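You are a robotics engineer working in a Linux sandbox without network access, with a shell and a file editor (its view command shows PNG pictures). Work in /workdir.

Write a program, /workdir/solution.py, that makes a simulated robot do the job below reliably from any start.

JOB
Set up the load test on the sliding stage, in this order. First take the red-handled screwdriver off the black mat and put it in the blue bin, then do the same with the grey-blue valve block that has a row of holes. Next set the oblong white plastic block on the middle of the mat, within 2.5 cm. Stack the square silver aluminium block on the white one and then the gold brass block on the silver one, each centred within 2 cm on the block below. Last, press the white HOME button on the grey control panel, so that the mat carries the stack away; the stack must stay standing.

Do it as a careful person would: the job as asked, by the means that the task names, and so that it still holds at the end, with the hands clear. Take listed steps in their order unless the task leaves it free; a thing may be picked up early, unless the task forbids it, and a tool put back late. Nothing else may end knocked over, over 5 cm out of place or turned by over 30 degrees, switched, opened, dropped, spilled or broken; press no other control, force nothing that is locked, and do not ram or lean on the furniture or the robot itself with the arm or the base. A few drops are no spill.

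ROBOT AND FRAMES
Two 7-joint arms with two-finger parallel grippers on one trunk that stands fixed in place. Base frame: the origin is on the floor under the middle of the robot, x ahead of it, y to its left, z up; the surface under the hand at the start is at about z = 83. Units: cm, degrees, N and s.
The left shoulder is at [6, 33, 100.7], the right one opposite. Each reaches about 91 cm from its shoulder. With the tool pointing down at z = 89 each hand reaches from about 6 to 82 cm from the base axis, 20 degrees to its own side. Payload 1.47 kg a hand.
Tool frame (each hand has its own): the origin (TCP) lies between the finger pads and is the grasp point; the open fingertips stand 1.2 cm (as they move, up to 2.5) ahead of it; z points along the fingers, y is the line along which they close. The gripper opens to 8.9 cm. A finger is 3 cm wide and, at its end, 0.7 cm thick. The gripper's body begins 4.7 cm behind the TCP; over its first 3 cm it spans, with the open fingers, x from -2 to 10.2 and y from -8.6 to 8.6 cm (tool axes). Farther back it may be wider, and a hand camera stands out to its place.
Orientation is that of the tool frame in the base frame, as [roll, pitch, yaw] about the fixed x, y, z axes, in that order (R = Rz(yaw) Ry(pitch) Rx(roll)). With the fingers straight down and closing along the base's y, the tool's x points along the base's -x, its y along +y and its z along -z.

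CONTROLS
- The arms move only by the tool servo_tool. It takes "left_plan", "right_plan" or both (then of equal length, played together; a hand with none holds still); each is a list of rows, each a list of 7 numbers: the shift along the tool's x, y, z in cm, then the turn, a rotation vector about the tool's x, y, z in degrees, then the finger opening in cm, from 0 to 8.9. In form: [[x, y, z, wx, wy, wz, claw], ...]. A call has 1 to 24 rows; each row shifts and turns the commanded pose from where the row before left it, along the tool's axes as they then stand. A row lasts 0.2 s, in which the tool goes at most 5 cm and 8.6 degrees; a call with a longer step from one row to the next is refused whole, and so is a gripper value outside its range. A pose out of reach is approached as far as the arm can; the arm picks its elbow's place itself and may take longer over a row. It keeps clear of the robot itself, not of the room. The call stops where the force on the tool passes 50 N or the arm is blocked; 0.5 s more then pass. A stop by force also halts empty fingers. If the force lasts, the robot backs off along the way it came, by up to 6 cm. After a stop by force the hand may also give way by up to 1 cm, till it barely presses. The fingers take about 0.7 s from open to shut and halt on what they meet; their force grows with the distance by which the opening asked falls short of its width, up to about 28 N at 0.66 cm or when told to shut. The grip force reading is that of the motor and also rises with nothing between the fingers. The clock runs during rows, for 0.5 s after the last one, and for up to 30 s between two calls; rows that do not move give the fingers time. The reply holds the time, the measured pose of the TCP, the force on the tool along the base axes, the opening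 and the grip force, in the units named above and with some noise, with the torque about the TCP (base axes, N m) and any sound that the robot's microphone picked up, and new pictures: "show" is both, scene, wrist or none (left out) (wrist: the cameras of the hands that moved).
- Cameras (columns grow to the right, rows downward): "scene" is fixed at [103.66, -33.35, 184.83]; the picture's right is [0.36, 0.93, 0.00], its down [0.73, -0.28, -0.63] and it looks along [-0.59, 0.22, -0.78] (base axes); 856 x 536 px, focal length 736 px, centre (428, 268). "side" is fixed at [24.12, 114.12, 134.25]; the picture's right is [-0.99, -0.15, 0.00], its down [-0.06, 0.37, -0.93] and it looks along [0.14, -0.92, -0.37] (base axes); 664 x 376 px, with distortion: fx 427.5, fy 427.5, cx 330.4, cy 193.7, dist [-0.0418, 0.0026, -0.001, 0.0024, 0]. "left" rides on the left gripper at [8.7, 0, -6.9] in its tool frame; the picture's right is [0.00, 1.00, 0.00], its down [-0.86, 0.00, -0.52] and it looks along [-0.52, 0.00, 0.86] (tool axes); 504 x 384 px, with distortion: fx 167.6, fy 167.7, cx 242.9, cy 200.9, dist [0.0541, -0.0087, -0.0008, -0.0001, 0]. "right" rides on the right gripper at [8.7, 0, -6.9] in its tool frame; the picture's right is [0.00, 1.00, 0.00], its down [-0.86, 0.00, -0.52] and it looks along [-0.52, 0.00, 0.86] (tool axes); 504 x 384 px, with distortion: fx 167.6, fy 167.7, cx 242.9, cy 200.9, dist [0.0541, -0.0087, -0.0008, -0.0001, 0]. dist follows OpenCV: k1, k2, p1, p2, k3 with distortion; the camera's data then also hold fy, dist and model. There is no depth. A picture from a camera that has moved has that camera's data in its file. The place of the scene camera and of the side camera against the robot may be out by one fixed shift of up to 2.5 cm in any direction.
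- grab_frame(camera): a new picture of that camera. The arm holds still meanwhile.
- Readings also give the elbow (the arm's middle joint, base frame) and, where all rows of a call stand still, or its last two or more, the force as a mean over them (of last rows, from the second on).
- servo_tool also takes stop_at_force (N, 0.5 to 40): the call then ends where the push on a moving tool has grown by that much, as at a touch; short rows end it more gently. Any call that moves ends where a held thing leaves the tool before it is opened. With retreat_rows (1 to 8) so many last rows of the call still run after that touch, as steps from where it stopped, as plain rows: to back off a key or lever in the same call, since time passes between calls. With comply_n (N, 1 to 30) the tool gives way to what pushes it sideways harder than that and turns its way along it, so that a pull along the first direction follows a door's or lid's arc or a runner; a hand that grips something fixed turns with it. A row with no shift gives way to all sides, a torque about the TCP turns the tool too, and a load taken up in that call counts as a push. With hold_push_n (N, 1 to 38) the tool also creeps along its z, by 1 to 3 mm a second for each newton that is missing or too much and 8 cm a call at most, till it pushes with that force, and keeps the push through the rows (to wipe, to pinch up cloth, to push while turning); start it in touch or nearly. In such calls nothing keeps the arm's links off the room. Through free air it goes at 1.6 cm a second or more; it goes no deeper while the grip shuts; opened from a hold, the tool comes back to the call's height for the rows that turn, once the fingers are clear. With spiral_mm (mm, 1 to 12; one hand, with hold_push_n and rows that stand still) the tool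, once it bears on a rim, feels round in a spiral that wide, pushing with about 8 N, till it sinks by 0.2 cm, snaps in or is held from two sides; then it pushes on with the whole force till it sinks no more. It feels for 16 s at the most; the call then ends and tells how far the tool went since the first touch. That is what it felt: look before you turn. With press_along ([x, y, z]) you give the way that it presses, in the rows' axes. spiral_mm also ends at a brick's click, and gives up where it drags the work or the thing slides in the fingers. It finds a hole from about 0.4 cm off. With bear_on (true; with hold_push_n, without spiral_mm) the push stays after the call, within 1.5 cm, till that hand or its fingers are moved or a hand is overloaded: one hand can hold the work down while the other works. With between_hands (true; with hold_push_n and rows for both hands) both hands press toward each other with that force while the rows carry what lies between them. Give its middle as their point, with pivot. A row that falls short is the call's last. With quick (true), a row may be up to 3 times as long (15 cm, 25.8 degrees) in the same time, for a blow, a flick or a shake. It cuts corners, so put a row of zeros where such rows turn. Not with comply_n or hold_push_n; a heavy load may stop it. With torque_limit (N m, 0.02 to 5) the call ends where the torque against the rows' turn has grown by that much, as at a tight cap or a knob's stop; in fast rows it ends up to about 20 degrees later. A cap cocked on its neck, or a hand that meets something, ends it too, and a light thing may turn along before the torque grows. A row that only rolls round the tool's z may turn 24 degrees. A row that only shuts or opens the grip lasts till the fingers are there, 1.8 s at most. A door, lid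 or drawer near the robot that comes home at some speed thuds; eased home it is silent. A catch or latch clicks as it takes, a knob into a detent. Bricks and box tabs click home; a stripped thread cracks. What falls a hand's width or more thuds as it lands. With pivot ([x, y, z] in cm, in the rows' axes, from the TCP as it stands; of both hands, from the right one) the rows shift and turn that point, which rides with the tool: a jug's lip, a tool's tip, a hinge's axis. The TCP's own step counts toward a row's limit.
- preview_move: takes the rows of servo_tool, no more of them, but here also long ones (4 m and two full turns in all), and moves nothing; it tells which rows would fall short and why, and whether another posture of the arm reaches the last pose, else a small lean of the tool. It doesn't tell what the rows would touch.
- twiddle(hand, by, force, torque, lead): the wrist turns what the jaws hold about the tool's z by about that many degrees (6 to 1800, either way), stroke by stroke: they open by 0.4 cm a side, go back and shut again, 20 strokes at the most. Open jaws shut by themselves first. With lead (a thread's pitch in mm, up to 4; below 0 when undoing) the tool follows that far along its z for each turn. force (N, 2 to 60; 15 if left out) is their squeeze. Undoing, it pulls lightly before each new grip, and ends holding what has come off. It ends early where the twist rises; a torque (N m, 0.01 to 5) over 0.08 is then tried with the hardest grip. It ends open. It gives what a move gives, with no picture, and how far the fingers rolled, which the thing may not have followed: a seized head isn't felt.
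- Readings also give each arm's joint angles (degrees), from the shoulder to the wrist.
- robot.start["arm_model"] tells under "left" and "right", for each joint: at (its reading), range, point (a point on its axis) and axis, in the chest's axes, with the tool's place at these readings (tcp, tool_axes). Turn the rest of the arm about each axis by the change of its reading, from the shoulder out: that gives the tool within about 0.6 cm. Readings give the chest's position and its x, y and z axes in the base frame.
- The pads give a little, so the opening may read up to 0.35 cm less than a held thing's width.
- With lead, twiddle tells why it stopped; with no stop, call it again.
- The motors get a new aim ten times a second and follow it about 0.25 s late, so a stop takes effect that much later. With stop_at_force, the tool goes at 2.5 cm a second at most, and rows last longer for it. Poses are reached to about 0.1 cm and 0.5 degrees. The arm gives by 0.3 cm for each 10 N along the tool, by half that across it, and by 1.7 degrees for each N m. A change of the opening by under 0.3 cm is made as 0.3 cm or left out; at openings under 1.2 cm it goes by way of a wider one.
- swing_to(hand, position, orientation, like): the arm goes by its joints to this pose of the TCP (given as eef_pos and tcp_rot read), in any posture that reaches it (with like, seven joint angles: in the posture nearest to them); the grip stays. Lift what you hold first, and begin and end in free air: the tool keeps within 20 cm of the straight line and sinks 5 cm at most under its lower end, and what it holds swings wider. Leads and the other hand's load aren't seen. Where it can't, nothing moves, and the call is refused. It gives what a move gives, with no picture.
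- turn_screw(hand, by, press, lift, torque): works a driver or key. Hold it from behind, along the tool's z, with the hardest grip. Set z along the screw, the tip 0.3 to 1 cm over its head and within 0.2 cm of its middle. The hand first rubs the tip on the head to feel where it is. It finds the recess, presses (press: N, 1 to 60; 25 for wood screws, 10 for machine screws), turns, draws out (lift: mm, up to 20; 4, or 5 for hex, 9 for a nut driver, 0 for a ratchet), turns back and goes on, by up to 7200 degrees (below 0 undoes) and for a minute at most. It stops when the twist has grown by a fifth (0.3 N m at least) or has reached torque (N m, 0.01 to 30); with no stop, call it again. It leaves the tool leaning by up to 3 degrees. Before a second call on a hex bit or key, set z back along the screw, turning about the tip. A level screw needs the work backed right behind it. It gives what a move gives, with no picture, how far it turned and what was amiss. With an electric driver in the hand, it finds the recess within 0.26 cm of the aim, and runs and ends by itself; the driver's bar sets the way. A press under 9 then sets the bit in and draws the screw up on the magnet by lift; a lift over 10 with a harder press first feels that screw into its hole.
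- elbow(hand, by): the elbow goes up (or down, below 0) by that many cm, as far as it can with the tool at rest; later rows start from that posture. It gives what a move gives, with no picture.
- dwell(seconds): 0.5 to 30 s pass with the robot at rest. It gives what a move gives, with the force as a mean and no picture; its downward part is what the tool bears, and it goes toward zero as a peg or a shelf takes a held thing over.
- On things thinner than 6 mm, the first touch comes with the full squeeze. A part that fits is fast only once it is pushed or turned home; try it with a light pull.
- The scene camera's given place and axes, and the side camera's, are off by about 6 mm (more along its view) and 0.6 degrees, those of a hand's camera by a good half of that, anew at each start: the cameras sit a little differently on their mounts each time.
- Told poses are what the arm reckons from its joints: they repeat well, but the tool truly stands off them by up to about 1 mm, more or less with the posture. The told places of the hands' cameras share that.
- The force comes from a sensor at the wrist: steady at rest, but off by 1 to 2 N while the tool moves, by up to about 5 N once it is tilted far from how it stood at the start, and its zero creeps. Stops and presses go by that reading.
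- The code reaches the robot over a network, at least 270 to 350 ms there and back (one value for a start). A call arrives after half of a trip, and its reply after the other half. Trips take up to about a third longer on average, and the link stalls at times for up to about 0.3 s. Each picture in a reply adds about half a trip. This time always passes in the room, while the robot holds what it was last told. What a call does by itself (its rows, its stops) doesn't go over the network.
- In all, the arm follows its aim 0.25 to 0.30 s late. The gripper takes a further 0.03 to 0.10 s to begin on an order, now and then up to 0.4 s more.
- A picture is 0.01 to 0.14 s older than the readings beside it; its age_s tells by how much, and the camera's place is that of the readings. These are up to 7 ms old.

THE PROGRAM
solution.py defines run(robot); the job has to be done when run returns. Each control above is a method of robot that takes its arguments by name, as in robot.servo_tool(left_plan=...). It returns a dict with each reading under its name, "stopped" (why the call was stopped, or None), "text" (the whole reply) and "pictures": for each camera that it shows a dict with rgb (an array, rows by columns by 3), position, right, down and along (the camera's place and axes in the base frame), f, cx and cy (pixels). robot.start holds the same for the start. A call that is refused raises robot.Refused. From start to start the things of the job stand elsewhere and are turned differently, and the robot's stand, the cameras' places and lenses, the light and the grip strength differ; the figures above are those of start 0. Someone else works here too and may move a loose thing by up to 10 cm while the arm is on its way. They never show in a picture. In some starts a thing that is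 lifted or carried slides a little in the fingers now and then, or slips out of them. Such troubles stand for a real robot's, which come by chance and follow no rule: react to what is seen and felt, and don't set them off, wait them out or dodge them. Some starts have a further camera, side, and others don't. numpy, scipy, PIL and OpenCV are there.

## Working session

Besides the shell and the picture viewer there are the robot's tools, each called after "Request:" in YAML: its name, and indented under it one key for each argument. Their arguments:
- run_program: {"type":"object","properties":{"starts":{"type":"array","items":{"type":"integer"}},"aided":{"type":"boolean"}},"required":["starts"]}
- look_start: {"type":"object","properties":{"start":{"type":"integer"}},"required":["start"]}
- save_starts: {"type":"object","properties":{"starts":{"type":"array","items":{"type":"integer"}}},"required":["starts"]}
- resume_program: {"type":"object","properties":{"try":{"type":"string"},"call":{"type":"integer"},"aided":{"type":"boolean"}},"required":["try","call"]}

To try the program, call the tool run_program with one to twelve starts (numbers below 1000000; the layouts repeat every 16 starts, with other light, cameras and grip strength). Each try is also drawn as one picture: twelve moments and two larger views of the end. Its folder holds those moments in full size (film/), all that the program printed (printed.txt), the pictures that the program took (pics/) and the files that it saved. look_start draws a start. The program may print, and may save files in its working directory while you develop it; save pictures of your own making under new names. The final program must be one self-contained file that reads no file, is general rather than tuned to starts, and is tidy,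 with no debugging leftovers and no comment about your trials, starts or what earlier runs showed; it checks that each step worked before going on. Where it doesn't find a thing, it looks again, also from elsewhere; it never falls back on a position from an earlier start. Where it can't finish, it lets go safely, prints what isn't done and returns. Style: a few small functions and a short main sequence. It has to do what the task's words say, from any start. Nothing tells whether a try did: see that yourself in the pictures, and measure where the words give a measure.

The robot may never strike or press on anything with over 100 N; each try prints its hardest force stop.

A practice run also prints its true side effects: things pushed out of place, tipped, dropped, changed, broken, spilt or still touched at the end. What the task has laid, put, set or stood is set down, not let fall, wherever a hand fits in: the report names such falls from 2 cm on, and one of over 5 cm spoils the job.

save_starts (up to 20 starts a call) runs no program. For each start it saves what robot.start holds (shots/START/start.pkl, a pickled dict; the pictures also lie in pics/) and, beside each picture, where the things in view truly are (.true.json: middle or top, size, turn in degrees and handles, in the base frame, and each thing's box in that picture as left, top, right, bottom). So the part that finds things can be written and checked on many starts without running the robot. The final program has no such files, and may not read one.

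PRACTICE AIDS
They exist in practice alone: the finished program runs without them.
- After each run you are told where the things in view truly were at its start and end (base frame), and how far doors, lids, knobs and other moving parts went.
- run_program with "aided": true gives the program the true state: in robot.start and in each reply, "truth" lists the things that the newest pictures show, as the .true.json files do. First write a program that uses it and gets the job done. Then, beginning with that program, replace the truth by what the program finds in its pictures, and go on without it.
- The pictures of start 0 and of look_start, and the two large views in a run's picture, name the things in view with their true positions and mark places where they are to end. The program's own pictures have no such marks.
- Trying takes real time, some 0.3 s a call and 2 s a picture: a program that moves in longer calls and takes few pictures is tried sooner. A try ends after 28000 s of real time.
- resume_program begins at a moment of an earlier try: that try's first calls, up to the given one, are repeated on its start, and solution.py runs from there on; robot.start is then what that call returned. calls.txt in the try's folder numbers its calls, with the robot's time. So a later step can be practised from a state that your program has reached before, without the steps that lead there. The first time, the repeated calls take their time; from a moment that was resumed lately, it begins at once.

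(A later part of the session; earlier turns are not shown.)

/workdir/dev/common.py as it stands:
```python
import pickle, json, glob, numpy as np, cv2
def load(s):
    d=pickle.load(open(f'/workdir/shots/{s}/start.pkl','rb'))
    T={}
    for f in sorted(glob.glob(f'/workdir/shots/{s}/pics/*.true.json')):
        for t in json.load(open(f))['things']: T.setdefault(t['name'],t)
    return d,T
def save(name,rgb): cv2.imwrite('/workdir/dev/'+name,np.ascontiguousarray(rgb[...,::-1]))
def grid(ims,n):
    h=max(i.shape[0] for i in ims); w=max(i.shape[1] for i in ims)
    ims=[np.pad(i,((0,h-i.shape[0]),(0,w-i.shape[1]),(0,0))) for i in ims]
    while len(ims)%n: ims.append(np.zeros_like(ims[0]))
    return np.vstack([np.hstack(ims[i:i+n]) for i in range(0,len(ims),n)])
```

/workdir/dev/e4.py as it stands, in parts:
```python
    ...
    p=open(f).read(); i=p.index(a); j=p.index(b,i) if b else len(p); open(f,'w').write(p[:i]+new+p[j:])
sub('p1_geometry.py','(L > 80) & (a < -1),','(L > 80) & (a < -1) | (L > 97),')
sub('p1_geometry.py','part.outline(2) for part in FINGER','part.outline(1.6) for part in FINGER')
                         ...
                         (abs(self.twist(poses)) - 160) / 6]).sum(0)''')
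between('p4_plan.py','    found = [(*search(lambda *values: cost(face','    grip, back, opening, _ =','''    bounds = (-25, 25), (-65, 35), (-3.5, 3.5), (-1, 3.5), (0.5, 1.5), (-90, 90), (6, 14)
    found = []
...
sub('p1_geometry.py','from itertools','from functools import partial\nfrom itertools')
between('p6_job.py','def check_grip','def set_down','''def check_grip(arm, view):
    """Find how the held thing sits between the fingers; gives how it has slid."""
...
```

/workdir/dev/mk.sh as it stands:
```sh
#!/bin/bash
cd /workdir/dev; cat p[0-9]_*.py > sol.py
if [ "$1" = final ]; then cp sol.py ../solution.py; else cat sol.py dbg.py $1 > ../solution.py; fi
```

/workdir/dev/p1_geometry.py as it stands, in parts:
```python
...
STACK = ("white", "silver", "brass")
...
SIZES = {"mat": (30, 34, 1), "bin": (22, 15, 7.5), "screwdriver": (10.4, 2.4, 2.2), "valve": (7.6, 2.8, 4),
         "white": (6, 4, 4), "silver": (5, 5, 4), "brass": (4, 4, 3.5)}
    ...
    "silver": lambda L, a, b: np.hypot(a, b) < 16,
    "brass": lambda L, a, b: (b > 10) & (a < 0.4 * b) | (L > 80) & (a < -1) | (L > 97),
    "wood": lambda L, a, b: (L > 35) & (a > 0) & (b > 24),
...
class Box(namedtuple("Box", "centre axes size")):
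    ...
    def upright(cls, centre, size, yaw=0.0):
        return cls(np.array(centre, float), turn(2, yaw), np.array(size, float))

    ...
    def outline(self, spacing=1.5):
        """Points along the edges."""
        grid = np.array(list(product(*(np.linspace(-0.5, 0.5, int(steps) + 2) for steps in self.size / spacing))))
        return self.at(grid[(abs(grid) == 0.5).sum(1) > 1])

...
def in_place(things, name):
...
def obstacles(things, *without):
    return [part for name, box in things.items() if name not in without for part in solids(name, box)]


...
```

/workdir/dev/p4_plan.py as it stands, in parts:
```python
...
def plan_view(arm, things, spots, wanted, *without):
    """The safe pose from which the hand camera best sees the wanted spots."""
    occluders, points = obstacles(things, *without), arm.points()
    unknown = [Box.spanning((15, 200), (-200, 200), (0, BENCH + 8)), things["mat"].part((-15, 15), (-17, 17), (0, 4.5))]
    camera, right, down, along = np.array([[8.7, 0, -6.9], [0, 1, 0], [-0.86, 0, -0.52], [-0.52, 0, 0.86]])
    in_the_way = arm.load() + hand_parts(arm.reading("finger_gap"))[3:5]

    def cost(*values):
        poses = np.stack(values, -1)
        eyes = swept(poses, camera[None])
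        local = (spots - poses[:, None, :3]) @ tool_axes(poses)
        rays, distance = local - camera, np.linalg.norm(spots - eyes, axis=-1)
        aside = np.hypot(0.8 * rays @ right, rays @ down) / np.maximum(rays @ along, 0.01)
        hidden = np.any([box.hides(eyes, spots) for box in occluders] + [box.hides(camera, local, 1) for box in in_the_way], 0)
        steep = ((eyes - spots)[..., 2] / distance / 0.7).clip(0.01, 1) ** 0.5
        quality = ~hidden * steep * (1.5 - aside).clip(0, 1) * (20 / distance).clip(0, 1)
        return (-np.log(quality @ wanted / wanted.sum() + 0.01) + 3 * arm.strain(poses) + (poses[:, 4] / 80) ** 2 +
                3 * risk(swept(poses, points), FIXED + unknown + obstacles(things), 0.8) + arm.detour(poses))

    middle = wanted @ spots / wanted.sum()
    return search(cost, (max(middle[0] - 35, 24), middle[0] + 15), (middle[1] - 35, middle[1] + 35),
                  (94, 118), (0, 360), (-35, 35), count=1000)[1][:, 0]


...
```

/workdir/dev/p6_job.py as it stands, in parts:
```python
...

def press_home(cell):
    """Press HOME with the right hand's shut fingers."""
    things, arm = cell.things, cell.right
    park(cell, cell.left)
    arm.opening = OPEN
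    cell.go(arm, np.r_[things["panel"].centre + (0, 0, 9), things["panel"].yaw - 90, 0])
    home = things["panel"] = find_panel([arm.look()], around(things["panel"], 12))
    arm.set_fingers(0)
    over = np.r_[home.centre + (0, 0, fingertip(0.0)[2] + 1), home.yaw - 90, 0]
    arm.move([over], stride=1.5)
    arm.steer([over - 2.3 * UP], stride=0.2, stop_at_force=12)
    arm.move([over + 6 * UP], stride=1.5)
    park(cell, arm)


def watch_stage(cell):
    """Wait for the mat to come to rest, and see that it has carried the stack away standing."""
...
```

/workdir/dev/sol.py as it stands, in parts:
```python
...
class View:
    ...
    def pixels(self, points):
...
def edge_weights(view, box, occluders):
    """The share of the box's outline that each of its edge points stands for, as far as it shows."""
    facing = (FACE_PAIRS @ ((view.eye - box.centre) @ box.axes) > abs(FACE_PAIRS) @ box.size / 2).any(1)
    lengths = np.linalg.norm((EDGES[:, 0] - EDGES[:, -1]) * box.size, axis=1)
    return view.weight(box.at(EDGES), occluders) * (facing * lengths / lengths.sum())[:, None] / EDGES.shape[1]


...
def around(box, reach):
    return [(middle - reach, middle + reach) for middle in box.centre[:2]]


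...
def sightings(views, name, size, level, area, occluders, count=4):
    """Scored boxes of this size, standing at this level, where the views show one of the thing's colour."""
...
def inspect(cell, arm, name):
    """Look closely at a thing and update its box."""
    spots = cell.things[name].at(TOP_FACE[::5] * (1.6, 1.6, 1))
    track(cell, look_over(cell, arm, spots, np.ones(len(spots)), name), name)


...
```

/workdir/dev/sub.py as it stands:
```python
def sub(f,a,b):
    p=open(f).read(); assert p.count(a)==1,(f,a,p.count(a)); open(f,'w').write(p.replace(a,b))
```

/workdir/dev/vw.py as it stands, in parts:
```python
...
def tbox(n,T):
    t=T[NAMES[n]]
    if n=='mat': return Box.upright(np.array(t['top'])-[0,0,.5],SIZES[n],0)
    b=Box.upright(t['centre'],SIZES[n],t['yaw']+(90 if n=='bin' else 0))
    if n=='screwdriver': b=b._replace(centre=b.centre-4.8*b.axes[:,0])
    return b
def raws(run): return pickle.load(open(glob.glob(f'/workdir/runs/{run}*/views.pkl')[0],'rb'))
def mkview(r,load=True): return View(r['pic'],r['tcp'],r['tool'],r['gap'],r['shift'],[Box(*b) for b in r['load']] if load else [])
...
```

Request:
run_program:
  starts: [99,104,97,100,102,106]
  aided: true

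```text
start 99: the program ran to its end; ended at 570 s after 154 calls; force stops 0; side effects: none; picture: runs/013_start99/film.png
truly, at the start (base frame, cm): screwdriver middle [66.5, 16.2, 92.6], turned -90.0 degrees; parts bin middle [33.7, 50.4, 86.7], turned 63.0 degrees; valve block middle [56.5, 18.2, 93.5], turned -90.0 degrees; nylon test block middle [42.7, -12.0, 85.0], turned 46.0 degrees; black mat top [64.5, 26.2, 91.5], turned -90.0 degrees; aluminium test block middle [55.6, 27.5, 85.0], turned -86.0 degrees; brass test block middle [34.0, -7.7, 84.7], turned 35.0 degrees; home button middle [27.0, -37.0, 89.6], slid to -0.0 (shut 0.0, open 0.4); teach button middle [32.0, -28.0, 89.6], slid to -0.0 (shut 0.0, open 0.4); jog left button middle [27.0, -28.0, 89.6], slid to -0.0 (shut 0.0, open 0.4); recall button middle [32.0, -32.5, 89.6], slid to -0.0 (shut 0.0, open 0.4); 8 mm hex key middle [55.5, -6.0, 83.8], turned -88.0 degrees; jog right button middle [27.0, -32.5, 89.6], slid to -0.0 (shut 0.0, open 0.4); hex key holder middle [58.4, -9.6, 84.2], turned -88.0 degrees; 7 mm hex key middle [56.0, -6.9, 83.8], turned -88.0 degrees; 4 mm hex key middle [58.9, -6.4, 84.8], turned -88.0 degrees
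truly, at the end (base frame, cm): screwdriver middle [33.3, 48.9, 84.5], turned -53.0 degrees; parts bin middle [33.7, 50.4, 86.7], turned 63.0 degrees; valve block middle [38.5, 49.4, 85.4], turned -57.0 degrees; nylon test block middle [64.9, 74.0, 93.5], turned 89.0 degrees; black mat top [64.5, 74.2, 91.5], turned -90.0 degrees; aluminium test block middle [64.9, 73.8, 97.5], turned -90.0 degrees; brass test block middle [64.9, 73.4, 101.2], turned 0.0 degrees; home button middle [27.0, -37.0, 89.6], slid to -0.0 (shut 0.0, open 0.4); emergency stop middle [28.0, -48.0, 91.1], slid to 0.0 (shut 0.0, open 0.8); speed selector middle [32.2, -42.2, 90.1], turned to 0.0 degrees (shut 0.0, open 60.0); stage power switch middle [37.2, -48.0, 90.1], turned to 60.0 degrees (shut 0.0, open 60.0); cycle button middle [27.0, -41.5, 89.6], slid to -0.0 (shut 0.0, open 0.4); reset button middle [32.0, -37.0, 89.6], slid to -0.0 (shut 0.0, open 0.4); recall button middle [32.0, -32.5, 89.6], slid to -0.0 (shut 0.0, open 0.4); jog right button middle [27.0, -32.5, 89.6], slid to -0.0 (shut 0.0, open 0.4); stage control panel plug middle [36.7, -69.0, 93.0], turned -90.0 degrees
truly, parts that move: home button slides from 0 (shut) to 4 (open) mm: -0 at the start, -0 to 3.3 on the way, -0 at the end; teach button slides from 0 (shut) to 4 (open) mm: -0 at the start, -0 to -0 on the way, -0 at the end; jog left button slides from 0 (shut) to 4 (open) mm: -0 at the start, -0 to -0 on the way, -0 at the end; recall button slides from 0 (shut) to 4 (open) mm: -0 at the start, -0 to -0 on the way, -0 at the end; jog right button slides from 0 (shut) to 4 (open) mm: -0 at the start, -0 to -0 on the way, -0 at the end; reset button slides from 0 (shut) to 4 (open) mm: -0 at the start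, -0 to -0 on the way, -0 at the end; speed selector turns from 0 (shut) to 60 (open) degrees: 0 at the start, 0 to 0 on the way, 0 at the end; cycle button slides from 0 (shut) to 4 (open) mm: -0 at the start, -0 to -0 on the way, -0 at the end
Looking again: the valve slipped out of the fingers

start 104: the program ran to its end; ended at 428 s after 124 calls; force stops 0; side effects: none; picture: runs/013_start104/film.png
truly, at the start (base frame, cm): screwdriver middle [66.5, 16.2, 92.6], turned -90.0 degrees; parts bin middle [44.8, 27.8, 86.7], turned -108.0 degrees; valve block middle [56.5, 18.2, 93.5], turned -90.0 degrees; nylon test block middle [24.9, -15.4, 85.0], turned 50.0 degrees; black mat top [64.5, 26.2, 91.5], turned -90.0 degrees; aluminium test block middle [49.0, 5.2, 85.0], turned -59.0 degrees; brass test block middle [36.1, -17.6, 84.7], turned -121.0 degrees; home button middle [27.0, -37.0, 89.6], slid to -0.0 (shut 0.0, open 0.4); teach button middle [32.0, -28.0, 89.6], slid to -0.0 (shut 0.0, open 0.4); jog left button middle [27.0, -28.0, 89.6], slid to -0.0 (shut 0.0, open 0.4); recall button middle [32.0, -32.5, 89.6], slid to -0.0 (shut 0.0, open 0.4); jog right button middle [27.0, -32.5, 89.6], slid to -0.0 (shut 0.0, open 0.4); reset button middle [32.0, -37.0, 89.6], slid to -0.0 (shut 0.0, open 0.4); speed selector middle [32.2, -42.2, 90.1], turned to 0.0 degrees (shut 0.0, open 60.0); cycle button middle [27.0, -41.5, 89.6], slid to -0.0 (shut 0.0, open 0.4); 8 mm hex key middle [55.5, -6.0, 83.8], turned -88.0 degrees
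truly, at the end (base frame, cm): screwdriver middle [45.2, 26.7, 84.5], turned -46.0 degrees; parts bin middle [44.8, 27.8, 86.7], turned -108.0 degrees; valve block middle [38.7, 27.9, 85.4], turned 135.0 degrees; nylon test block middle [64.8, 73.9, 93.5], turned 90.0 degrees; black mat top [64.5, 74.2, 91.5], turned -90.0 degrees; aluminium test block middle [64.7, 74.1, 97.5], turned 0.0 degrees; brass test block middle [64.6, 74.5, 101.2], turned -90.0 degrees; home button middle [27.0, -37.0, 89.6], slid to -0.0 (shut 0.0, open 0.4); emergency stop middle [28.0, -48.0, 91.1], slid to 0.0 (shut 0.0, open 0.8); speed selector middle [32.2, -42.2, 90.1], turned to 0.0 degrees (shut 0.0, open 60.0); stage power switch middle [37.2, -48.0, 90.1], turned to 60.0 degrees (shut 0.0, open 60.0); cycle button middle [27.0, -41.5, 89.6], slid to -0.0 (shut 0.0, open 0.4); reset button middle [32.0, -37.0, 89.6], slid to -0.0 (shut 0.0, open 0.4); recall button middle [32.0, -32.5, 89.6], slid to -0.0 (shut 0.0, open 0.4); jog right button middle [27.0, -32.5, 89.6], slid to -0.0 (shut 0.0, open 0.4); stage control panel plug middle [36.7, -69.0, 93.0], turned -90.0 degrees
truly, parts that move: home button slides from 0 (shut) to 4 (open) mm: -0 at the start, -0 to 3.3 on the way, -0 at the end; teach button slides from 0 (shut) to 4 (open) mm: -0 at the start, -0 to -0 on the way, -0 at the end; jog left button slides from 0 (shut) to 4 (open) mm: -0 at the start, -0 to -0 on the way, -0 at the end; recall button slides from 0 (shut) to 4 (open) mm: -0 at the start, -0 to -0 on the way, -0 at the end; jog right button slides from 0 (shut) to 4 (open) mm: -0 at the start, -0 to -0 on the way, -0 at the end; reset button slides from 0 (shut) to 4 (open) mm: -0 at the start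, -0 to -0 on the way, -0 at the end; speed selector turns from 0 (shut) to 60 (open) degrees: 0 at the start, 0 to 0 on the way, 0 at the end; cycle button slides from 0 (shut) to 4 (open) mm: -0 at the start, -0 to -0 on the way, -0 at the end

start 97: the program ran to its end; ended at 406 s after 120 calls; force stops 0; side effects: none; picture: runs/013_start97/film.png
truly, at the start (base frame, cm): screwdriver middle [71.5, 16.2, 92.6], turned -90.0 degrees; parts bin middle [37.4, 50.5, 86.7], turned 105.0 degrees; valve block middle [61.5, 18.2, 93.5], turned -90.0 degrees; nylon test block middle [49.9, 7.3, 85.0], turned 169.0 degrees; black mat top [69.5, 26.2, 91.5], turned -90.0 degrees; aluminium test block middle [29.3, 4.0, 85.0], turned -89.0 degrees; brass test block middle [33.1, 15.5, 84.7], turned -35.0 degrees; home button middle [32.0, -37.0, 89.6], slid to -0.0 (shut 0.0, open 0.4); jog left button middle [32.0, -28.0, 89.6], slid to -0.0 (shut 0.0, open 0.4); teach button middle [37.0, -28.0, 89.6], slid to -0.0 (shut 0.0, open 0.4); jog right button middle [32.0, -32.5, 89.6], slid to -0.0 (shut 0.0, open 0.4); recall button middle [37.0, -32.5, 89.6], slid to -0.0 (shut 0.0, open 0.4)
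truly, at the end (base frame, cm): screwdriver middle [37.1, 50.9, 84.5], turned 45.0 degrees; parts bin middle [37.4, 50.4, 86.7], turned 105.0 degrees; valve block middle [42.3, 50.6, 85.4], turned -137.0 degrees; nylon test block middle [69.5, 74.5, 93.5], turned 91.0 degrees; black mat top [69.5, 74.2, 91.5], turned -90.0 degrees; aluminium test block middle [69.6, 74.3, 97.5], turned -89.0 degrees; brass test block middle [69.9, 74.4, 101.2], turned 91.0 degrees; home button middle [32.0, -37.0, 89.6], slid to -0.0 (shut 0.0, open 0.4); emergency stop middle [33.0, -48.0, 91.1], slid to 0.0 (shut 0.0, open 0.8); cycle button middle [32.0, -41.5, 89.6], slid to -0.0 (shut 0.0, open 0.4); speed selector middle [37.2, -42.2, 90.1], turned to 0.0 degrees (shut 0.0, open 60.0); stage power switch middle [42.2, -48.0, 90.1], turned to 60.0 degrees (shut 0.0, open 60.0); reset button middle [37.0, -37.0, 89.6], slid to -0.0 (shut 0.0, open 0.4); jog right button middle [32.0, -32.5, 89.6], slid to -0.0 (shut 0.0, open 0.4); recall button middle [37.0, -32.5, 89.6], slid to -0.0 (shut 0.0, open 0.4); stage control panel plug middle [41.7, -69.0, 93.0], turned -90.0 degrees
truly, parts that move: home button slides from 0 (shut) to 4 (open) mm: -0 at the start, -0 to 3.4 on the way, -0 at the end; jog left button slides from 0 (shut) to 4 (open) mm: -0 at the start, -0 to -0 on the way, -0 at the end; teach button slides from 0 (shut) to 4 (open) mm: -0 at the start, -0 to -0 on the way, -0 at the end; jog right button slides from 0 (shut) to 4 (open) mm: -0 at the start, -0 to -0 on the way, -0 at the end; recall button slides from 0 (shut) to 4 (open) mm: -0 at the start, -0 to -0 on the way, -0 at the end; reset button slides from 0 (shut) to 4 (open) mm: -0 at the start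, -0 to -0 on the way, -0 at the end; speed selector turns from 0 (shut) to 60 (open) degrees: 0 at the start, 0 to 0 on the way, 0 at the end; cycle button slides from 0 (shut) to 4 (open) mm: -0 at the start, -0 to -0 on the way, -0 at the end

start 100: the program ran to its end; ended at 423 s after 127 calls; force stops 0; side effects: none; picture: runs/013_start100/film.png
truly, at the start (base frame, cm): screwdriver middle [66.5, 16.2, 92.6], turned -90.0 degrees; parts bin middle [43.4, 49.7, 86.7], turned -20.0 degrees; valve block middle [56.5, 18.2, 93.5], turned -90.0 degrees; nylon test block middle [22.9, -12.4, 85.0], turned -87.0 degrees; black mat top [64.5, 26.2, 91.5], turned -90.0 degrees; aluminium test block middle [31.5, -2.1, 85.0], turned -23.0 degrees; brass test block middle [29.3, 7.6, 84.7], turned -68.0 degrees; home button middle [27.0, -37.0, 89.6], slid to -0.0 (shut 0.0, open 0.4); teach button middle [32.0, -28.0, 89.6], slid to -0.0 (shut 0.0, open 0.4); jog left button middle [27.0, -28.0, 89.6], slid to -0.0 (shut 0.0, open 0.4); recall button middle [32.0, -32.5, 89.6], slid to -0.0 (shut 0.0, open 0.4); jog right button middle [27.0, -32.5, 89.6], slid to -0.0 (shut 0.0, open 0.4); reset button middle [32.0, -37.0, 89.6], slid to -0.0 (shut 0.0, open 0.4); 8 mm hex key middle [55.5, -6.0, 83.8], turned -88.0 degrees; hex key holder middle [58.4, -9.6, 84.2], turned -88.0 degrees; 7 mm hex key middle [56.0, -6.9, 83.8], turned -88.0 degrees
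truly, at the end (base frame, cm): screwdriver middle [42.2, 49.8, 84.5], turned -135.0 degrees; parts bin middle [43.4, 49.7, 86.7], turned -20.0 degrees; valve block middle [43.1, 45.0, 85.4], turned -140.0 degrees; nylon test block middle [64.7, 74.2, 93.5], turned -90.0 degrees; black mat top [64.5, 74.2, 91.5], turned -90.0 degrees; aluminium test block middle [64.8, 74.0, 97.5], turned -90.0 degrees; brass test block middle [29.4, 7.5, 84.7], turned -65.0 degrees; home button middle [27.0, -37.0, 89.6], slid to -0.0 (shut 0.0, open 0.4); emergency stop middle [28.0, -48.0, 91.1], slid to 0.0 (shut 0.0, open 0.8); speed selector middle [32.2, -42.2, 90.1], turned to 0.0 degrees (shut 0.0, open 60.0); stage power switch middle [37.2, -48.0, 90.1], turned to 60.0 degrees (shut 0.0, open 60.0); cycle button middle [27.0, -41.5, 89.6], slid to -0.0 (shut 0.0, open 0.4); reset button middle [32.0, -37.0, 89.6], slid to -0.0 (shut 0.0, open 0.4); recall button middle [32.0, -32.5, 89.6], slid to -0.0 (shut 0.0, open 0.4); jog right button middle [27.0, -32.5, 89.6], slid to -0.0 (shut 0.0, open 0.4); teach button middle [32.0, -28.0, 89.6], slid to -0.0 (shut 0.0, open 0.4)
truly, parts that move: home button slides from 0 (shut) to 4 (open) mm: -0 at the start, -0 to 3.3 on the way, -0 at the end; teach button slides from 0 (shut) to 4 (open) mm: -0 at the start, -0 to -0 on the way, -0 at the end; jog left button slides from 0 (shut) to 4 (open) mm: -0 at the start, -0 to -0 on the way, -0 at the end; recall button slides from 0 (shut) to 4 (open) mm: -0 at the start, -0 to -0 on the way, -0 at the end; jog right button slides from 0 (shut) to 4 (open) mm: -0 at the start, -0 to -0 on the way, -0 at the end; reset button slides from 0 (shut) to 4 (open) mm: -0 at the start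, -0 to -0 on the way, -0 at the end; speed selector turns from 0 (shut) to 60 (open) degrees: 0 at the start, 0 to 0 on the way, 0 at the end; cycle button slides from 0 (shut) to 4 (open) mm: -0 at the start, -0 to -0 on the way, -0 at the end
Looking again: the brass slipped out of the fingers
Not done (the stack was not seen standing): the brass is not in its place, the stack has not been sent away standing

start 102: the program ran to its end; ended at 398 s after 120 calls; force stops 0; side effects: none; picture: runs/013_start102/film.png
truly, at the start (base frame, cm): screwdriver middle [66.5, 16.2, 92.6], turned -90.0 degrees; parts bin middle [41.0, 46.5, 86.7], turned 9.0 degrees; valve block middle [56.5, 18.2, 93.5], turned -90.0 degrees; nylon test block middle [27.9, -5.4, 85.0], turned 59.0 degrees; black mat top [64.5, 26.2, 91.5], turned -90.0 degrees; aluminium test block middle [31.2, 7.4, 85.0], turned -59.0 degrees; brass test block middle [43.8, -4.0, 84.7], turned 156.0 degrees; home button middle [27.0, -37.0, 89.6], slid to -0.0 (shut 0.0, open 0.4); teach button middle [32.0, -28.0, 89.6], slid to -0.0 (shut 0.0, open 0.4); jog left button middle [27.0, -28.0, 89.6], slid to -0.0 (shut 0.0, open 0.4); recall button middle [32.0, -32.5, 89.6], slid to -0.0 (shut 0.0, open 0.4); jog right button middle [27.0, -32.5, 89.6], slid to -0.0 (shut 0.0, open 0.4); reset button middle [32.0, -37.0, 89.6], slid to -0.0 (shut 0.0, open 0.4); speed selector middle [32.2, -42.2, 90.1], turned to 0.0 degrees (shut 0.0, open 60.0); cycle button middle [27.0, -41.5, 89.6], slid to -0.0 (shut 0.0, open 0.4); 8 mm hex key middle [55.5, -6.0, 83.8], turned -88.0 degrees
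truly, at the end (base frame, cm): screwdriver middle [41.5, 45.9, 84.5], turned -53.0 degrees; parts bin middle [40.7, 46.4, 86.7], turned 9.0 degrees; valve block middle [40.4, 41.5, 85.4], turned -50.0 degrees; nylon test block middle [64.8, 74.3, 93.5], turned 91.0 degrees; aluminium test block middle [64.9, 74.2, 97.5], turned -91.0 degrees; brass test block middle [65.0, 73.9, 101.2], turned 180.0 degrees; home button middle [27.0, -37.0, 89.6], slid to -0.0 (shut 0.0, open 0.4); emergency stop middle [28.0, -48.0, 91.1], slid to 0.0 (shut 0.0, open 0.8); speed selector middle [32.2, -42.2, 90.1], turned to 0.0 degrees (shut 0.0, open 60.0); stage power switch middle [37.2, -48.0, 90.1], turned to 60.0 degrees (shut 0.0, open 60.0); cycle button middle [27.0, -41.5, 89.6], slid to -0.0 (shut 0.0, open 0.4); reset button middle [32.0, -37.0, 89.6], slid to -0.0 (shut 0.0, open 0.4); recall button middle [32.0, -32.5, 89.6], slid to -0.0 (shut 0.0, open 0.4); jog right button middle [27.0, -32.5, 89.6], slid to -0.0 (shut 0.0, open 0.4); stage control panel plug middle [36.7, -69.0, 93.0], turned -90.0 degrees; teach button middle [32.0, -28.0, 89.6], slid to -0.0 (shut 0.0, open 0.4)
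truly, parts that move: home button slides from 0 (shut) to 4 (open) mm: -0 at the start, -0 to 3.4 on the way, -0 at the end; teach button slides from 0 (shut) to 4 (open) mm: -0 at the start, -0 to -0 on the way, -0 at the end; jog left button slides from 0 (shut) to 4 (open) mm: -0 at the start, -0 to -0 on the way, -0 at the end; recall button slides from 0 (shut) to 4 (open) mm: -0 at the start, -0 to -0 on the way, -0 at the end; jog right button slides from 0 (shut) to 4 (open) mm: -0 at the start, -0 to -0 on the way, -0 at the end; reset button slides from 0 (shut) to 4 (open) mm: -0 at the start, -0 to -0 on the way, -0 at the end; speed selector turns from 0 (shut) to 60 (open) degrees: 0 at the start, 0 to 0 on the way, 0 at the end; cycle button slides from 0 (shut) to 4 (open) mm: -0 at the start, -0 to -0 on the way, -0 at the end

start 106: the program ran to its end; ended at 407 s after 123 calls; force stops 0; side effects: none; picture: runs/013_start106/film.png
truly, at the start (base frame, cm): screwdriver middle [71.5, 11.2, 92.6], turned -90.0 degrees; parts bin middle [35.4, 33.8, 86.7], turned -152.0 degrees; valve block middle [61.5, 13.2, 93.5], turned -90.0 degrees; nylon test block middle [31.9, 2.5, 85.0], turned -161.0 degrees; black mat top [69.5, 21.2, 91.5], turned -90.0 degrees; aluminium test block middle [31.7, 13.1, 85.0], turned -73.0 degrees; brass test block middle [54.5, 0.5, 84.7], turned -67.0 degrees; home button middle [32.0, -42.0, 89.6], slid to -0.0 (shut 0.0, open 0.4); teach button middle [37.0, -33.0, 89.6], slid to -0.0 (shut 0.0, open 0.4); jog left button middle [32.0, -33.0, 89.6], slid to -0.0 (shut 0.0, open 0.4); recall button middle [37.0, -37.5, 89.6], slid to -0.0 (shut 0.0, open 0.4); jog right button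 middle [32.0, -37.5, 89.6], slid to -0.0 (shut 0.0, open 0.4); reset button middle [37.0, -42.0, 89.6], slid to -0.0 (shut 0.0, open 0.4); 8 mm hex key middle [60.5, -11.0, 83.8], turned -88.0 degrees; speed selector middle [37.2, -47.2, 90.1], turned to 0.0 degrees (shut 0.0, open 60.0); cycle button middle [32.0, -46.5, 89.6], slid to -0.0 (shut 0.0, open 0.4)
truly, at the end (base frame, cm): screwdriver middle [35.3, 33.3, 84.5], turned -90.0 degrees; parts bin middle [35.6, 33.9, 86.7], turned -152.0 degrees; valve block middle [39.0, 30.4, 85.4], turned -96.0 degrees; nylon test block middle [69.8, 69.1, 93.5], turned -90.0 degrees; black mat top [69.5, 69.2, 91.5], turned -90.0 degrees; aluminium test block middle [69.9, 69.2, 97.5], turned 90.0 degrees; brass test block middle [69.8, 69.1, 101.2], turned -90.0 degrees; home button middle [32.0, -42.0, 89.6], slid to -0.0 (shut 0.0, open 0.4); emergency stop middle [33.0, -53.0, 91.1], slid to 0.0 (shut 0.0, open 0.8); cycle button middle [32.0, -46.5, 89.6], slid to -0.0 (shut 0.0, open 0.4); speed selector middle [37.2, -47.2, 90.1], turned to 0.0 degrees (shut 0.0, open 60.0); reset button middle [37.0, -42.0, 89.6], slid to -0.0 (shut 0.0, open 0.4); jog right button middle [32.0, -37.5, 89.6], slid to -0.0 (shut 0.0, open 0.4); stage power switch middle [42.2, -53.0, 90.1], turned to 60.0 degrees (shut 0.0, open 60.0); recall button middle [37.0, -37.5, 89.6], slid to -0.0 (shut 0.0, open 0.4); jog left button middle [32.0, -33.0, 89.6], slid to -0.0 (shut 0.0, open 0.4)
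truly, parts that move: home button slides from 0 (shut) to 4 (open) mm: -0 at the start, -0 to 3.4 on the way, -0 at the end; teach button slides from 0 (shut) to 4 (open) mm: -0 at the start, -0 to -0 on the way, -0 at the end; jog left button slides from 0 (shut) to 4 (open) mm: -0 at the start, -0 to -0 on the way, -0 at the end; recall button slides from 0 (shut) to 4 (open) mm: -0 at the start, -0 to -0 on the way, -0 at the end; jog right button slides from 0 (shut) to 4 (open) mm: -0 at the start, -0 to -0 on the way, -0 at the end; reset button slides from 0 (shut) to 4 (open) mm: -0 at the start, -0 to -0 on the way, -0 at the end; speed selector turns from 0 (shut) to 60 (open) degrees: 0 at the start, 0 to 0 on the way, 0 at the end; cycle button slides from 0 (shut) to 4 (open) mm: -0 at the start, -0 to -0 on the way, -0 at the end
```

```bash
cd /workdir/runs/013_start100 && awk '/plan_grip left brass/{c++} c>=1' log.txt | cut -c1-200; cd /workdir/dev; for s in 99 104 97 102 106; do echo == $s; grep -E "stop:|plan_set_down|check_grip" ../runs/013_start$s/log.txt | sed 's/(left hand): the force on the tool changed by as much as//' | cut -c1-150 | head -12; done
```

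```text
[310] plan_grip left brass 0.14 [ 0.02 -0.04  1.19] [110.67  -0.38] back [ 0.18 -0.48  5.98] open 6.8 (3s)
[310] plan_grip left brass 0.14 [0.04 0.02 1.2 ] [24.48 -1.15] back [0.01 0.   6.25] open 7.1 (3s)
[321]   view 28 left [29.  7. 92. 24. -1.] [ -10.  -34.   52.  143.   31.   64. -134.] el 127.0
[321]   see brass n=1 1.29 [-0.17  0.    0.05] 1 | 0.25 [-3.65 -1.93  0.05] 6
[328]   stop: 5 (left hand): the held thing left the tool; the commanded p [29.34  7.51 91.42 24.3  -1.2 ] F [ 0.3 -0.8 -0.3] gap 0.0
[336]   view 29 left [32.  7. 99.  6.  3.] [  -9.  -33.   47.  134.   23.   69. -149.] el 127.0
[342]   view 30 left [ 37.  11. 101.  47.  -4.] [ -23.  -28.   47.  127.   25.   76. -119.] el 128.0
[351]   view 31 left [ 55.  22. 108. 183.  -3.] [-91. -24.  88.  95.  24.  83.  -2.] el 128.0
[351]   see mat n=3 0.76 [0.41 0.35 0.  ] 0 | 0.42 [-5.79  0.24  0.  ] 1
[351]   see bin n=3 1.09 [-0.16 -0.05  0.05] 1 | 0.22 [-1.66 -4.22  0.05] 0
[351]   see silver n=3 1.38 [0.22 0.14 0.  ] 1 | 0.22 [ -8.72   8.17 -12.5 ] -22
[351]   see brass n=3 1.17 [35.41 17.89 16.55] -24 | 1.13 [-0.18  0.05  0.05] 0
[351] survey  (17s)
[368]   view 32 right [ 27. -37.  99. -90.  -0.] [  2. -57.  -9. 155.  -8.  82. -92.] el 121.0
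[368] find_panel [ 27. -37.  90.] 0 (0s)
[376]   stop: 12 (right hand): the force on the tool changed by as much as [ 27.02 -36.97  92.11 -90.1   -0.  ] F [-0.6  0.2  2.9] gap 0.0
[385]   view 33 left [ 42.  42. 114.  55.  -0.] [ -54.  -23.   30.  108.   12.   93. -150.] el 129.0
[391]   view 34 left [ 42.  42. 114.  55.  -0.] [ -54.  -23.   30.  108.   12.   93. -150.] el 129.0
[397]   view 35 left [ 42.  42. 114.  55.  -0.] [ -54.  -23.   30.  108.   12.   93. -150.] el 129.0
[404]   view 36 left [ 65.  45. 109. 143. -14.] [-44.  23.  38.  75.  -3.  77. -46.] el 126.0
[407]   view 37 left [ 65.  45. 109. 144. -13.] [-43.  22.  37.  76.  -4.  77. -44.] el 126.0
[411]   view 38 left [ 65.  45. 109. 146. -14.] [-43.  21.  37.  77.  -3.  76. -42.] el 126.0
[423] end 134.300703403
== 99
[133] plan_set_down screwdriver 1.34 rest [ 31.    51.97  87.36 126.78   0.4 ] low [ 0.09 -0.12  2.93  0.   15.74] (8s)
[147] check_grip [0. 0. 0.] held [-1.16  0.    1.67] err [-0.04  0.07  1.43] 0 (0s)
[157]   stop: 22   [ 30.99  52.01  86.22 127.     0.5 ] F [0.2 0.3 0.7] gap 2.48
[186] plan_set_down valve 0.57 rest [ 38.14  49.25  87.98 126.49   1.  ] low [ 0.06 -0.08  0.63  0.    1.23] (7s)
[195]   stop: 5 (left hand): the held thing left the tool; the commanded p [ 54.78  26.72 100.5   98.7    0.9 ] F [-0.6 -0.6  0.3] gap 0.0
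[253] plan_set_down valve 0.60 rest [ 38.34  49.3   87.9  123.43  -0.7 ] low [ 0.08 -0.13  0.51  0.    1.14] (8s)
[267] check_grip [-0.25  0.38 -0.53] held [-0.54 -0.    2.16] err [-0.16  0.23 -0.45] -0 (0s)
[275]   stop: 14   [ 38.6   49.2   87.09 123.1   -0.7 ] F [ 0.   0.1 -1.5] gap 2.81
[310] plan_set_down white 1.33 rest [ 64.75  26.01  94.29 179.36  -0.  ] low [0.   0.   1.31 0.   0.  ] (0s)
[318] check_grip [-0.18  0.   -0.17] held [-0.27 -0.    0.96] err [-0.17 -0.03 -0.09] -0 (0s)
[322]   stop: 9  w [ 64.94  25.98  94.33 179.3   -0.2 ] F [-0.2 -0.2  0.5] gap 6.0
[407] plan_set_down silver 0.89 rest [ 45.16   5.08  85.66 180.   -64.1 ] low [0.   0.   1.31 0.   0.  ] (1s)
== 104
[136] plan_set_down screwdriver 1.55 rest [ 41.85  28.74  86.9  136.59  -0.1 ] low [-1.91  1.81  6.36  0.   30.02] (9s)
[151] check_grip [0. 0. 0.] held [-1.29  0.    1.78] err [ 0.39 -0.38  2.55] -0 (0s)
[165]   stop: 15   [ 41.92  28.73  86.32 136.5   -0.4 ] F [-0.1  0.6  0.4] gap 2.49
[194] plan_set_down valve 2.50 rest [ 38.95  27.33  88.4  314.42   0.4 ] low [-0.55  0.56  0.81  0.   12.02] (6s)
[211] check_grip [ 0.57 -0.58 -0.6 ] held [-0.64  0.    2.56] err [ 0.52 -0.5  -0.6 ] -0 (0s)
[220]   stop: 18   [ 38.65  27.96  87.28 314.7    0.7 ] F [-0.2  0.3 -1.9] gap 2.8
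[258] plan_set_down white 1.39 rest [ 64.37  25.92  94.35 180.01  -0.3 ] low [0.   0.   1.31 0.   0.  ] (0s)
[268] check_grip [-0.24 -0.   -0.15] held [-0.06  0.    1.  ] err [-0.16  0.   -0.15] -0 (0s)
[272]   stop: 9  w [ 64.61  25.9   94.35 179.9   -0.2 ] F [-0.4  0.4  0.2] gap 5.99
[305] plan_set_down silver 1.30 rest [ 64.72  25.16  98.51 269.98  -8.1 ] low [0.  0.  1.3 0.  0. ] (0s)
[311] check_grip [-0.   -0.13 -0.25] held [ 0.41 -0.    1.33] err [-0.01 -0.16 -0.23] 0 (0s)
[317]   stop: 10   [ 64.65  25.3   98.51 270.26  -8.1 ] F [-0.7  0.5 -2.4] gap 5.01
== 97
[137] plan_set_down screwdriver 1.44 rest [ 34.29  47.9   87.54 224.99  -1.3 ] low [ 0.31  0.31  6.13  0.   30.74] (7s)
[151] check_grip [0. 0. 0.] held [-0.89  0.    1.82] err [0.37 0.36 2.54] -1 (0s)
[164]   stop: 10   [ 34.25  47.86  86.51 224.8   -1.1 ] F [ 0.2  0.2 -0.6] gap 2.48
[194] plan_set_down valve 0.68 rest [ 41.87  50.28  88.05 223.11   4.2 ] low [0.04 0.03 0.83 0.   9.42] (6s)
[207] check_grip [-0.33 -0.31 -0.47] held [-0.34 -0.    2.2 ] err [-0.41 -0.37 -0.34] 0 (0s)
[215]   stop: 15   [ 42.29  50.57  87.19 223.31   4.2 ] F [ 0.   0.7 -2.1] gap 2.8
[248] plan_set_down white 1.32 rest [69.48 26.53 94.77 90.47 -4.2 ] low [0.  0.  1.3 0.  0. ] (0s)
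[253] check_grip [ 0.   -0.18 -0.14] held [ 0.14 -0.    1.42] err [-0.02 -0.08 -0.11] -1 (0s)
[258]   stop: 9  w [69.53 26.66 94.74 90.49 -4.2 ] F [ 0.4  0.5 -0.1] gap 4.0
[291] plan_set_down silver 1.43 rest [69.45 26.44 98.46 90.65 -6.2 ] low [0.  0.  1.3 0.  0. ] (0s)
[298] check_grip [-0.    0.11 -0.16] held [-0.22 -0.    1.1 ] err [-0.04  0.02 -0.19] 0 (0s)
[304]   stop: 10   [69.56 26.21 98.43 90.68 -6.4 ] F [-0.1  0.4 -1.8] gap 5.0
== 102
[132] plan_set_down screwdriver 1.38 rest [ 39.17  49.42  87.34 126.73  -0.  ] low [-0.16  0.22  0.87  0.   -7.55] (7s)
[145] check_grip [0. 0. 0.] held [-0.79  0.    1.64] err [-0.09  0.25 -0.56] -0 (0s)
[153]   stop: 13   [ 39.2   49.48  86.21 126.7   -0.  ] F [-0.5  0.6  0.5] gap 2.48
[183] plan_set_down valve 0.74 rest [ 40.41  41.58  87.89 129.13   0.2 ] low [-0.04  0.05  0.96  0.   -8.25] (6s)
[194] check_grip [-0.08  0.1  -0.46] held [-0.16 -0.    2.08] err [-0.08  0.04 -0.44] -0 (0s)
[202]   stop: 13   [ 40.36  41.52  87.08 129.5   -0.  ] F [-0.2 -0.2 -2.2] gap 2.79
[239] plan_set_down white 1.40 rest [64.83 26.55 94.58 89.76 -1.1 ] low [0.   0.   1.31 0.   0.  ] (0s)
[247] check_grip [ 0.    0.06 -0.26] held [ 0.02 -0.    1.34] err [-0.01  0.05 -0.19] -0 (0s)
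[252]   stop: 9  w [64.78 26.43 94.62 90.2  -1.1 ] F [ 0.  -0.2  0.3] gap 4.01
[288] plan_set_down silver 1.32 rest [64.77 26.2  98.47 89.85  0.8 ] low [0.   0.   1.31 0.   0.  ] (0s)
[294] check_grip [ 0.    0.26 -0.19] held [-0.28 -0.    1.16] err [ 0.05  0.08 -0.17] 0 (0s)
[300]   stop: 9  w [64.88 25.99 98.48 89.5   0.8 ] F [-0.8  0.5 -1.7] gap 5.0
== 106
[134] plan_set_down screwdriver 1.44 rest [35.1  37.38 87.48 90.   -0.4 ] low [  0.    -4.79   2.13   0.   -22.77] (8s)
[148] check_grip [0. 0. 0.] held [-0.62  0.    1.78] err [ 0.09 -0.43 -1.86] -1 (0s)
[161]   stop: 11   [35.2  37.37 86.29 89.9  -0.4 ] F [-0.2  0.   0.3] gap 2.48
[188] plan_set_down valve 0.66 rest [38.87 30.22 87.91 84.1  -2.5 ] low [-0.02 -0.19  0.67  0.    1.23] (6s)
[199] check_grip [ 0.04  0.33 -0.42] held [-0.44 -0.    2.21] err [ 0.04  0.11 -0.4 ] -0 (0s)
[208]   stop: 14   [38.89 30.17 87.28 84.1  -2.4 ] F [ 0.  -0.2 -2. ] gap 2.81
[251] plan_set_down white 1.32 rest [ 69.71  21.01  94.39 179.85  -6.1 ] low [0.   0.   1.32 0.   0.  ] (0s)
[257] check_grip [-0.27  0.   -0.12] held [-0.44 -0.    0.96] err [-0.11 -0.11 -0.12] -0 (0s)
[262]   stop: 10   [ 70.02  21.03  94.36 179.99  -6.5 ] F [0.  0.6 0.2] gap 5.99
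[294] plan_set_down silver 1.50 rest [ 69.87  20.81  98.53 270.    12.8 ] low [0.   0.   1.31 0.   0.  ] (0s)
[301] check_grip [-0.   -0.29  0.14] held [-0.01 -0.    0.91] err [-0.03 -0.23  0.19] -0 (0s)
[306]   stop: 9  w [ 69.83  21.17  98.53 269.98  12.7 ] F [ 0.9 -0.1 -1.8] gap 5.0
```

```bash
cd /workdir/dev && python - <<'E'
from vw import *
R=raws('013_start100'); V=[mkview(r) for r in R[29:32]]
T=R[31]['truth']; s=tbox('silver',T); b=Box.upright(s.centre+[0,0,3.75],SIZES['brass'],s.yaw)
occ=obstacles({k:tbox(k,T) for k in ('mat','white','silver','bin')})
S=sorted(sightings(V,'brass',SIZES['brass'],s.top,around(s,5.5),occ),key=lambda x:-x[0]); print(S[0], s)
b=S[0][1]; ims=[]
for v in V:
    print(edge_weights(v,b,occ).sum(), v.eye)
    c=v.pixels(b.centre[None])[0]; k=5
    M=np.array([[-k,0,200+k*c[0]],[0,-k,200+k*c[1]]])
    im=cv2.warpAffine(v.picture['rgb'],M,(400,400),flags=cv2.INTER_CUBIC)
    for p in v.pixels(b.outline(.6)): cv2.circle(im,tuple(int(x) for x in M@np.r_[p,1]),1,(0,255,0),-1)
    ims.append(im)
save('z.png',grid(ims,3))
E
```

```text
(np.float64(1.1753193804076167), Box(centre=array([ 64.81,  25.39, 101.25]), axes=array([[ 1.  , -0.01,  0.  ],
       [ 0.01,  1.  ,  0.  ],
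       [ 0.  ,  0.  ,  1.  ]]), size=array([4. , 4. , 3.5]))) Box(centre=array([64.8, 26. , 97.5]), axes=array([[ 0.,  1.,  0.],
       [-1.,  0.,  0.],
       [ 0.,  0.,  1.]]), size=array([5., 5., 4.]))
0.0 [ 22.94   5.94 105.78]
0.0 [ 30.99   4.66 108.78]
0.5869565217391305 [ 64.09  22.49 115.77]
```

View /workdir/dev/z.png

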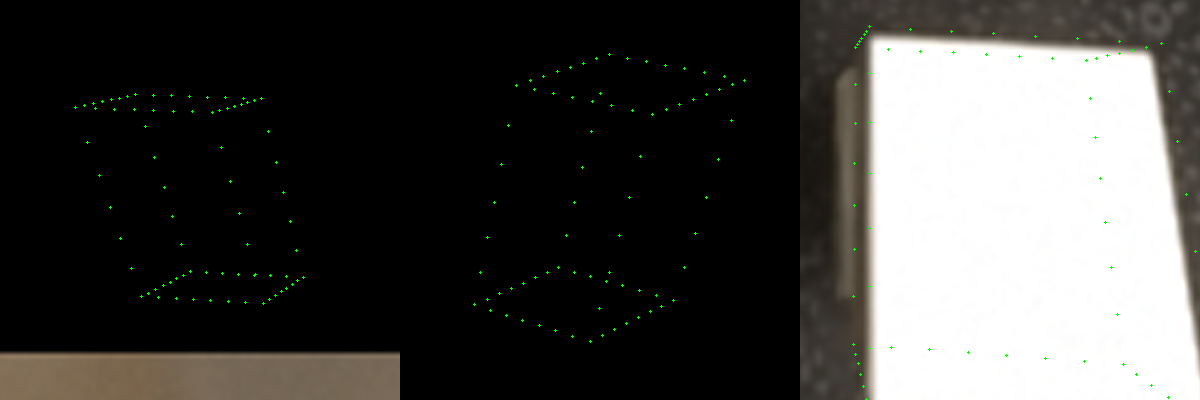

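```bash
cd /workdir/dev && cat b7.py | head -50; python b7.py 2>&1 | tail -30 | cut -c1-220
```

```text
from vw import *
import os
from functools import lru_cache
C=[c for f in ('c1.pkl','c2.pkl') for c in pickle.load(open(f,'rb')) if c['label']>=0]
@lru_cache(2)
def RR(run): return raws(run)
@lru_cache(30)
def VV(run,i): return mkview(RR(run)[i])
for c in C:
    V=[VV(c['run'],i) for i in c['idx']]; b=Box(*c['box']); occ=[Box(*o) for o in c['occ']]
    c['s']=likeness(V,c['name'],b,occ); c['l']=likeness(V,c['name'],b,occ,0.03); c['w']=sight(V,b,occ)
    c['cov']=any(abs(o.foot-b.top)<.5 and apart(o,b)<3 for o in occ)
for n in NAMES:
    if n=='mat': continue
    t=[c for c in C if c['name']==n and c['local'] and c['label']==1 and not c['cov'] and c['w']>.3]; f=[c for c in C if c['name']==n and c['label']==0]
    print(n,len(t),'new',np.percentile([c['s'] for c in t],[0,5,20,50]),'local',np.percentile([c['l'] for c in t],[0,5,20]),'false',np.percentile([c['s'] for c in f],[90,98,100]))
    print('   refuted',[(c['run'][-9:],c['idx'][0],len(c['idx']),round(c['l'],2)) for c in t if c['w']*(.55-c['l'])>.1])
    if n not in('screwdriver','bin'): print('   false>.6',[(c['run'][-9:],c['idx'][0],len(c['idx']),round(c['s'],2),round(c['d'],1)) for c in f if c['s']>.6])
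ims=[]
for c in sorted([c for c in C if c['label']==0 and c['name'] not in('screwdriver','bin') and c['s']>.55],key=lambda c:c['run']):
    V=[VV(c['run'],i) for i in c['idx']]; b=Box(*c['box']); occ=[Box(*o) for o in c['occ']]; v=max(V,key=lambda v:sight([v],b,occ)); S=260
    o=v.pixels(b.outline()); m=(o.min(0)+o.max(0))/2; z=S/2/max(25,np.ptp(o,axis=0).max()*1.2); M=np.array([[-z,0,S/2+z*m[0]],[0,-z,S/2+z*m[1]]])
    im=cv2.warpAffine((255*(v.picture['rgb']/255.)**0.7).astype(np.uint8),M,(S,S),flags=cv2.INTER_CUBIC)
    for p in v.pixels(b.at(EDGES))[edge_weights(v,b,occ)>0][::2]: cv2.circle(im,tuple(int(x) for x in M@np.r_[p,1]),1,(0,255,0),-1)
    cv2.putText(im,f"{c['name']} {c['s']:.2f} w{c['w']:.2f} {b.centre.round()}",(3,14),0,.42,(255,255,0),1); ims.append(im)
save('z.png',grid(ims,6))
bin 106 new [0.43 0.53 0.65 0.81] local [0.58 0.69 0.8 ] false [0.47 0.58 0.72]
   refuted []
screwdriver 76 new [0.4  0.59 0.81 0.94] local [0.51 0.69 0.89] false [0.68 0.83 1.  ]
   refuted []
valve 133 new [0.02 0.26 0.85 0.95] local [0.03 0.79 1.03] false [0.3  0.4  0.51]
   refuted [('9_start12', 40, 1, np.float64(0.34)), ('9_start12', 80, 1, np.float64(0.03))]
   false>.6 []
white 94 new [0.19 0.37 0.82 0.99] local [0.41 0.8  1.02] false [0.28 0.39 0.78]
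   refuted []
   false>.6 [('09_start5', 138, 1, np.float64(0.78), np.float64(1.4))]
silver 116 new [0.27 0.49 0.73 0.88] local [0.46 0.61 0.89] false [0.24 0.37 0.62]
   refuted []
   false>.6 [('0_start19', 44, 3, np.float64(0.62), np.float64(71.6))]
brass 115 new [0.25 0.68 0.81 0.93] local [0.61 0.84 0.98] false [0.3  0.44 0.55]
   refuted []
   false>.6 []
```

```bash
cd /workdir/dev && python - <<'E'
from sub import sub
sub('p1_geometry.py','''"brass": lambda L, a, b: (b > 10) & (a < 0.4 * b) | (L > 80) & (a < -1) | (L > 97),''',
'''"brass": lambda L, a, b: np.maximum((b > 10) & (a < 0.4 * b) | (L > 80) & (a < -1), 0.42 * (L > 97)),''')
sub('p4_plan.py','''        steep = ((eyes - spots)[..., 2] / distance / 0.7).clip(0.01, 1) ** 0.5
        quality = ~hidden * steep * (1.5 - aside).clip(0, 1) * (20 / distance).clip(0, 1)
''','''        slope = np.interp((eyes - spots)[..., 2] / distance, (0, 0.3, 0.7, 0.85, 1), (0.1, 0.65, 1, 1, 0.5))
        quality = ~hidden * slope * (1.5 - aside).clip(0, 1) * (20 / distance).clip(0, 1)
''')
sub('p4_plan.py','''"""The safe pose from which the hand camera best sees the wanted spots."""''','''"""The safe pose from which the hand camera best sees the wanted spots, aslant so that heights show."""''')
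sub('p6_job.py','''        else:
            press_home(cell)
            return watch_stage(cell)
''','''        else:
            inspect(cell, cell.left, STACK[-1])
            if in_place(cell.things, STACK[-1]):
                press_home(cell)
                return watch_stage(cell)
''')
E
./mk.sh; python b7.py 2>&1 | tail -3 | cut -c1-220
```

```text
brass 115 new [0.25 0.68 0.81 0.93] local [0.61 0.84 0.98] false [0.3  0.44 0.55]
   refuted []
   false>.6 []
```

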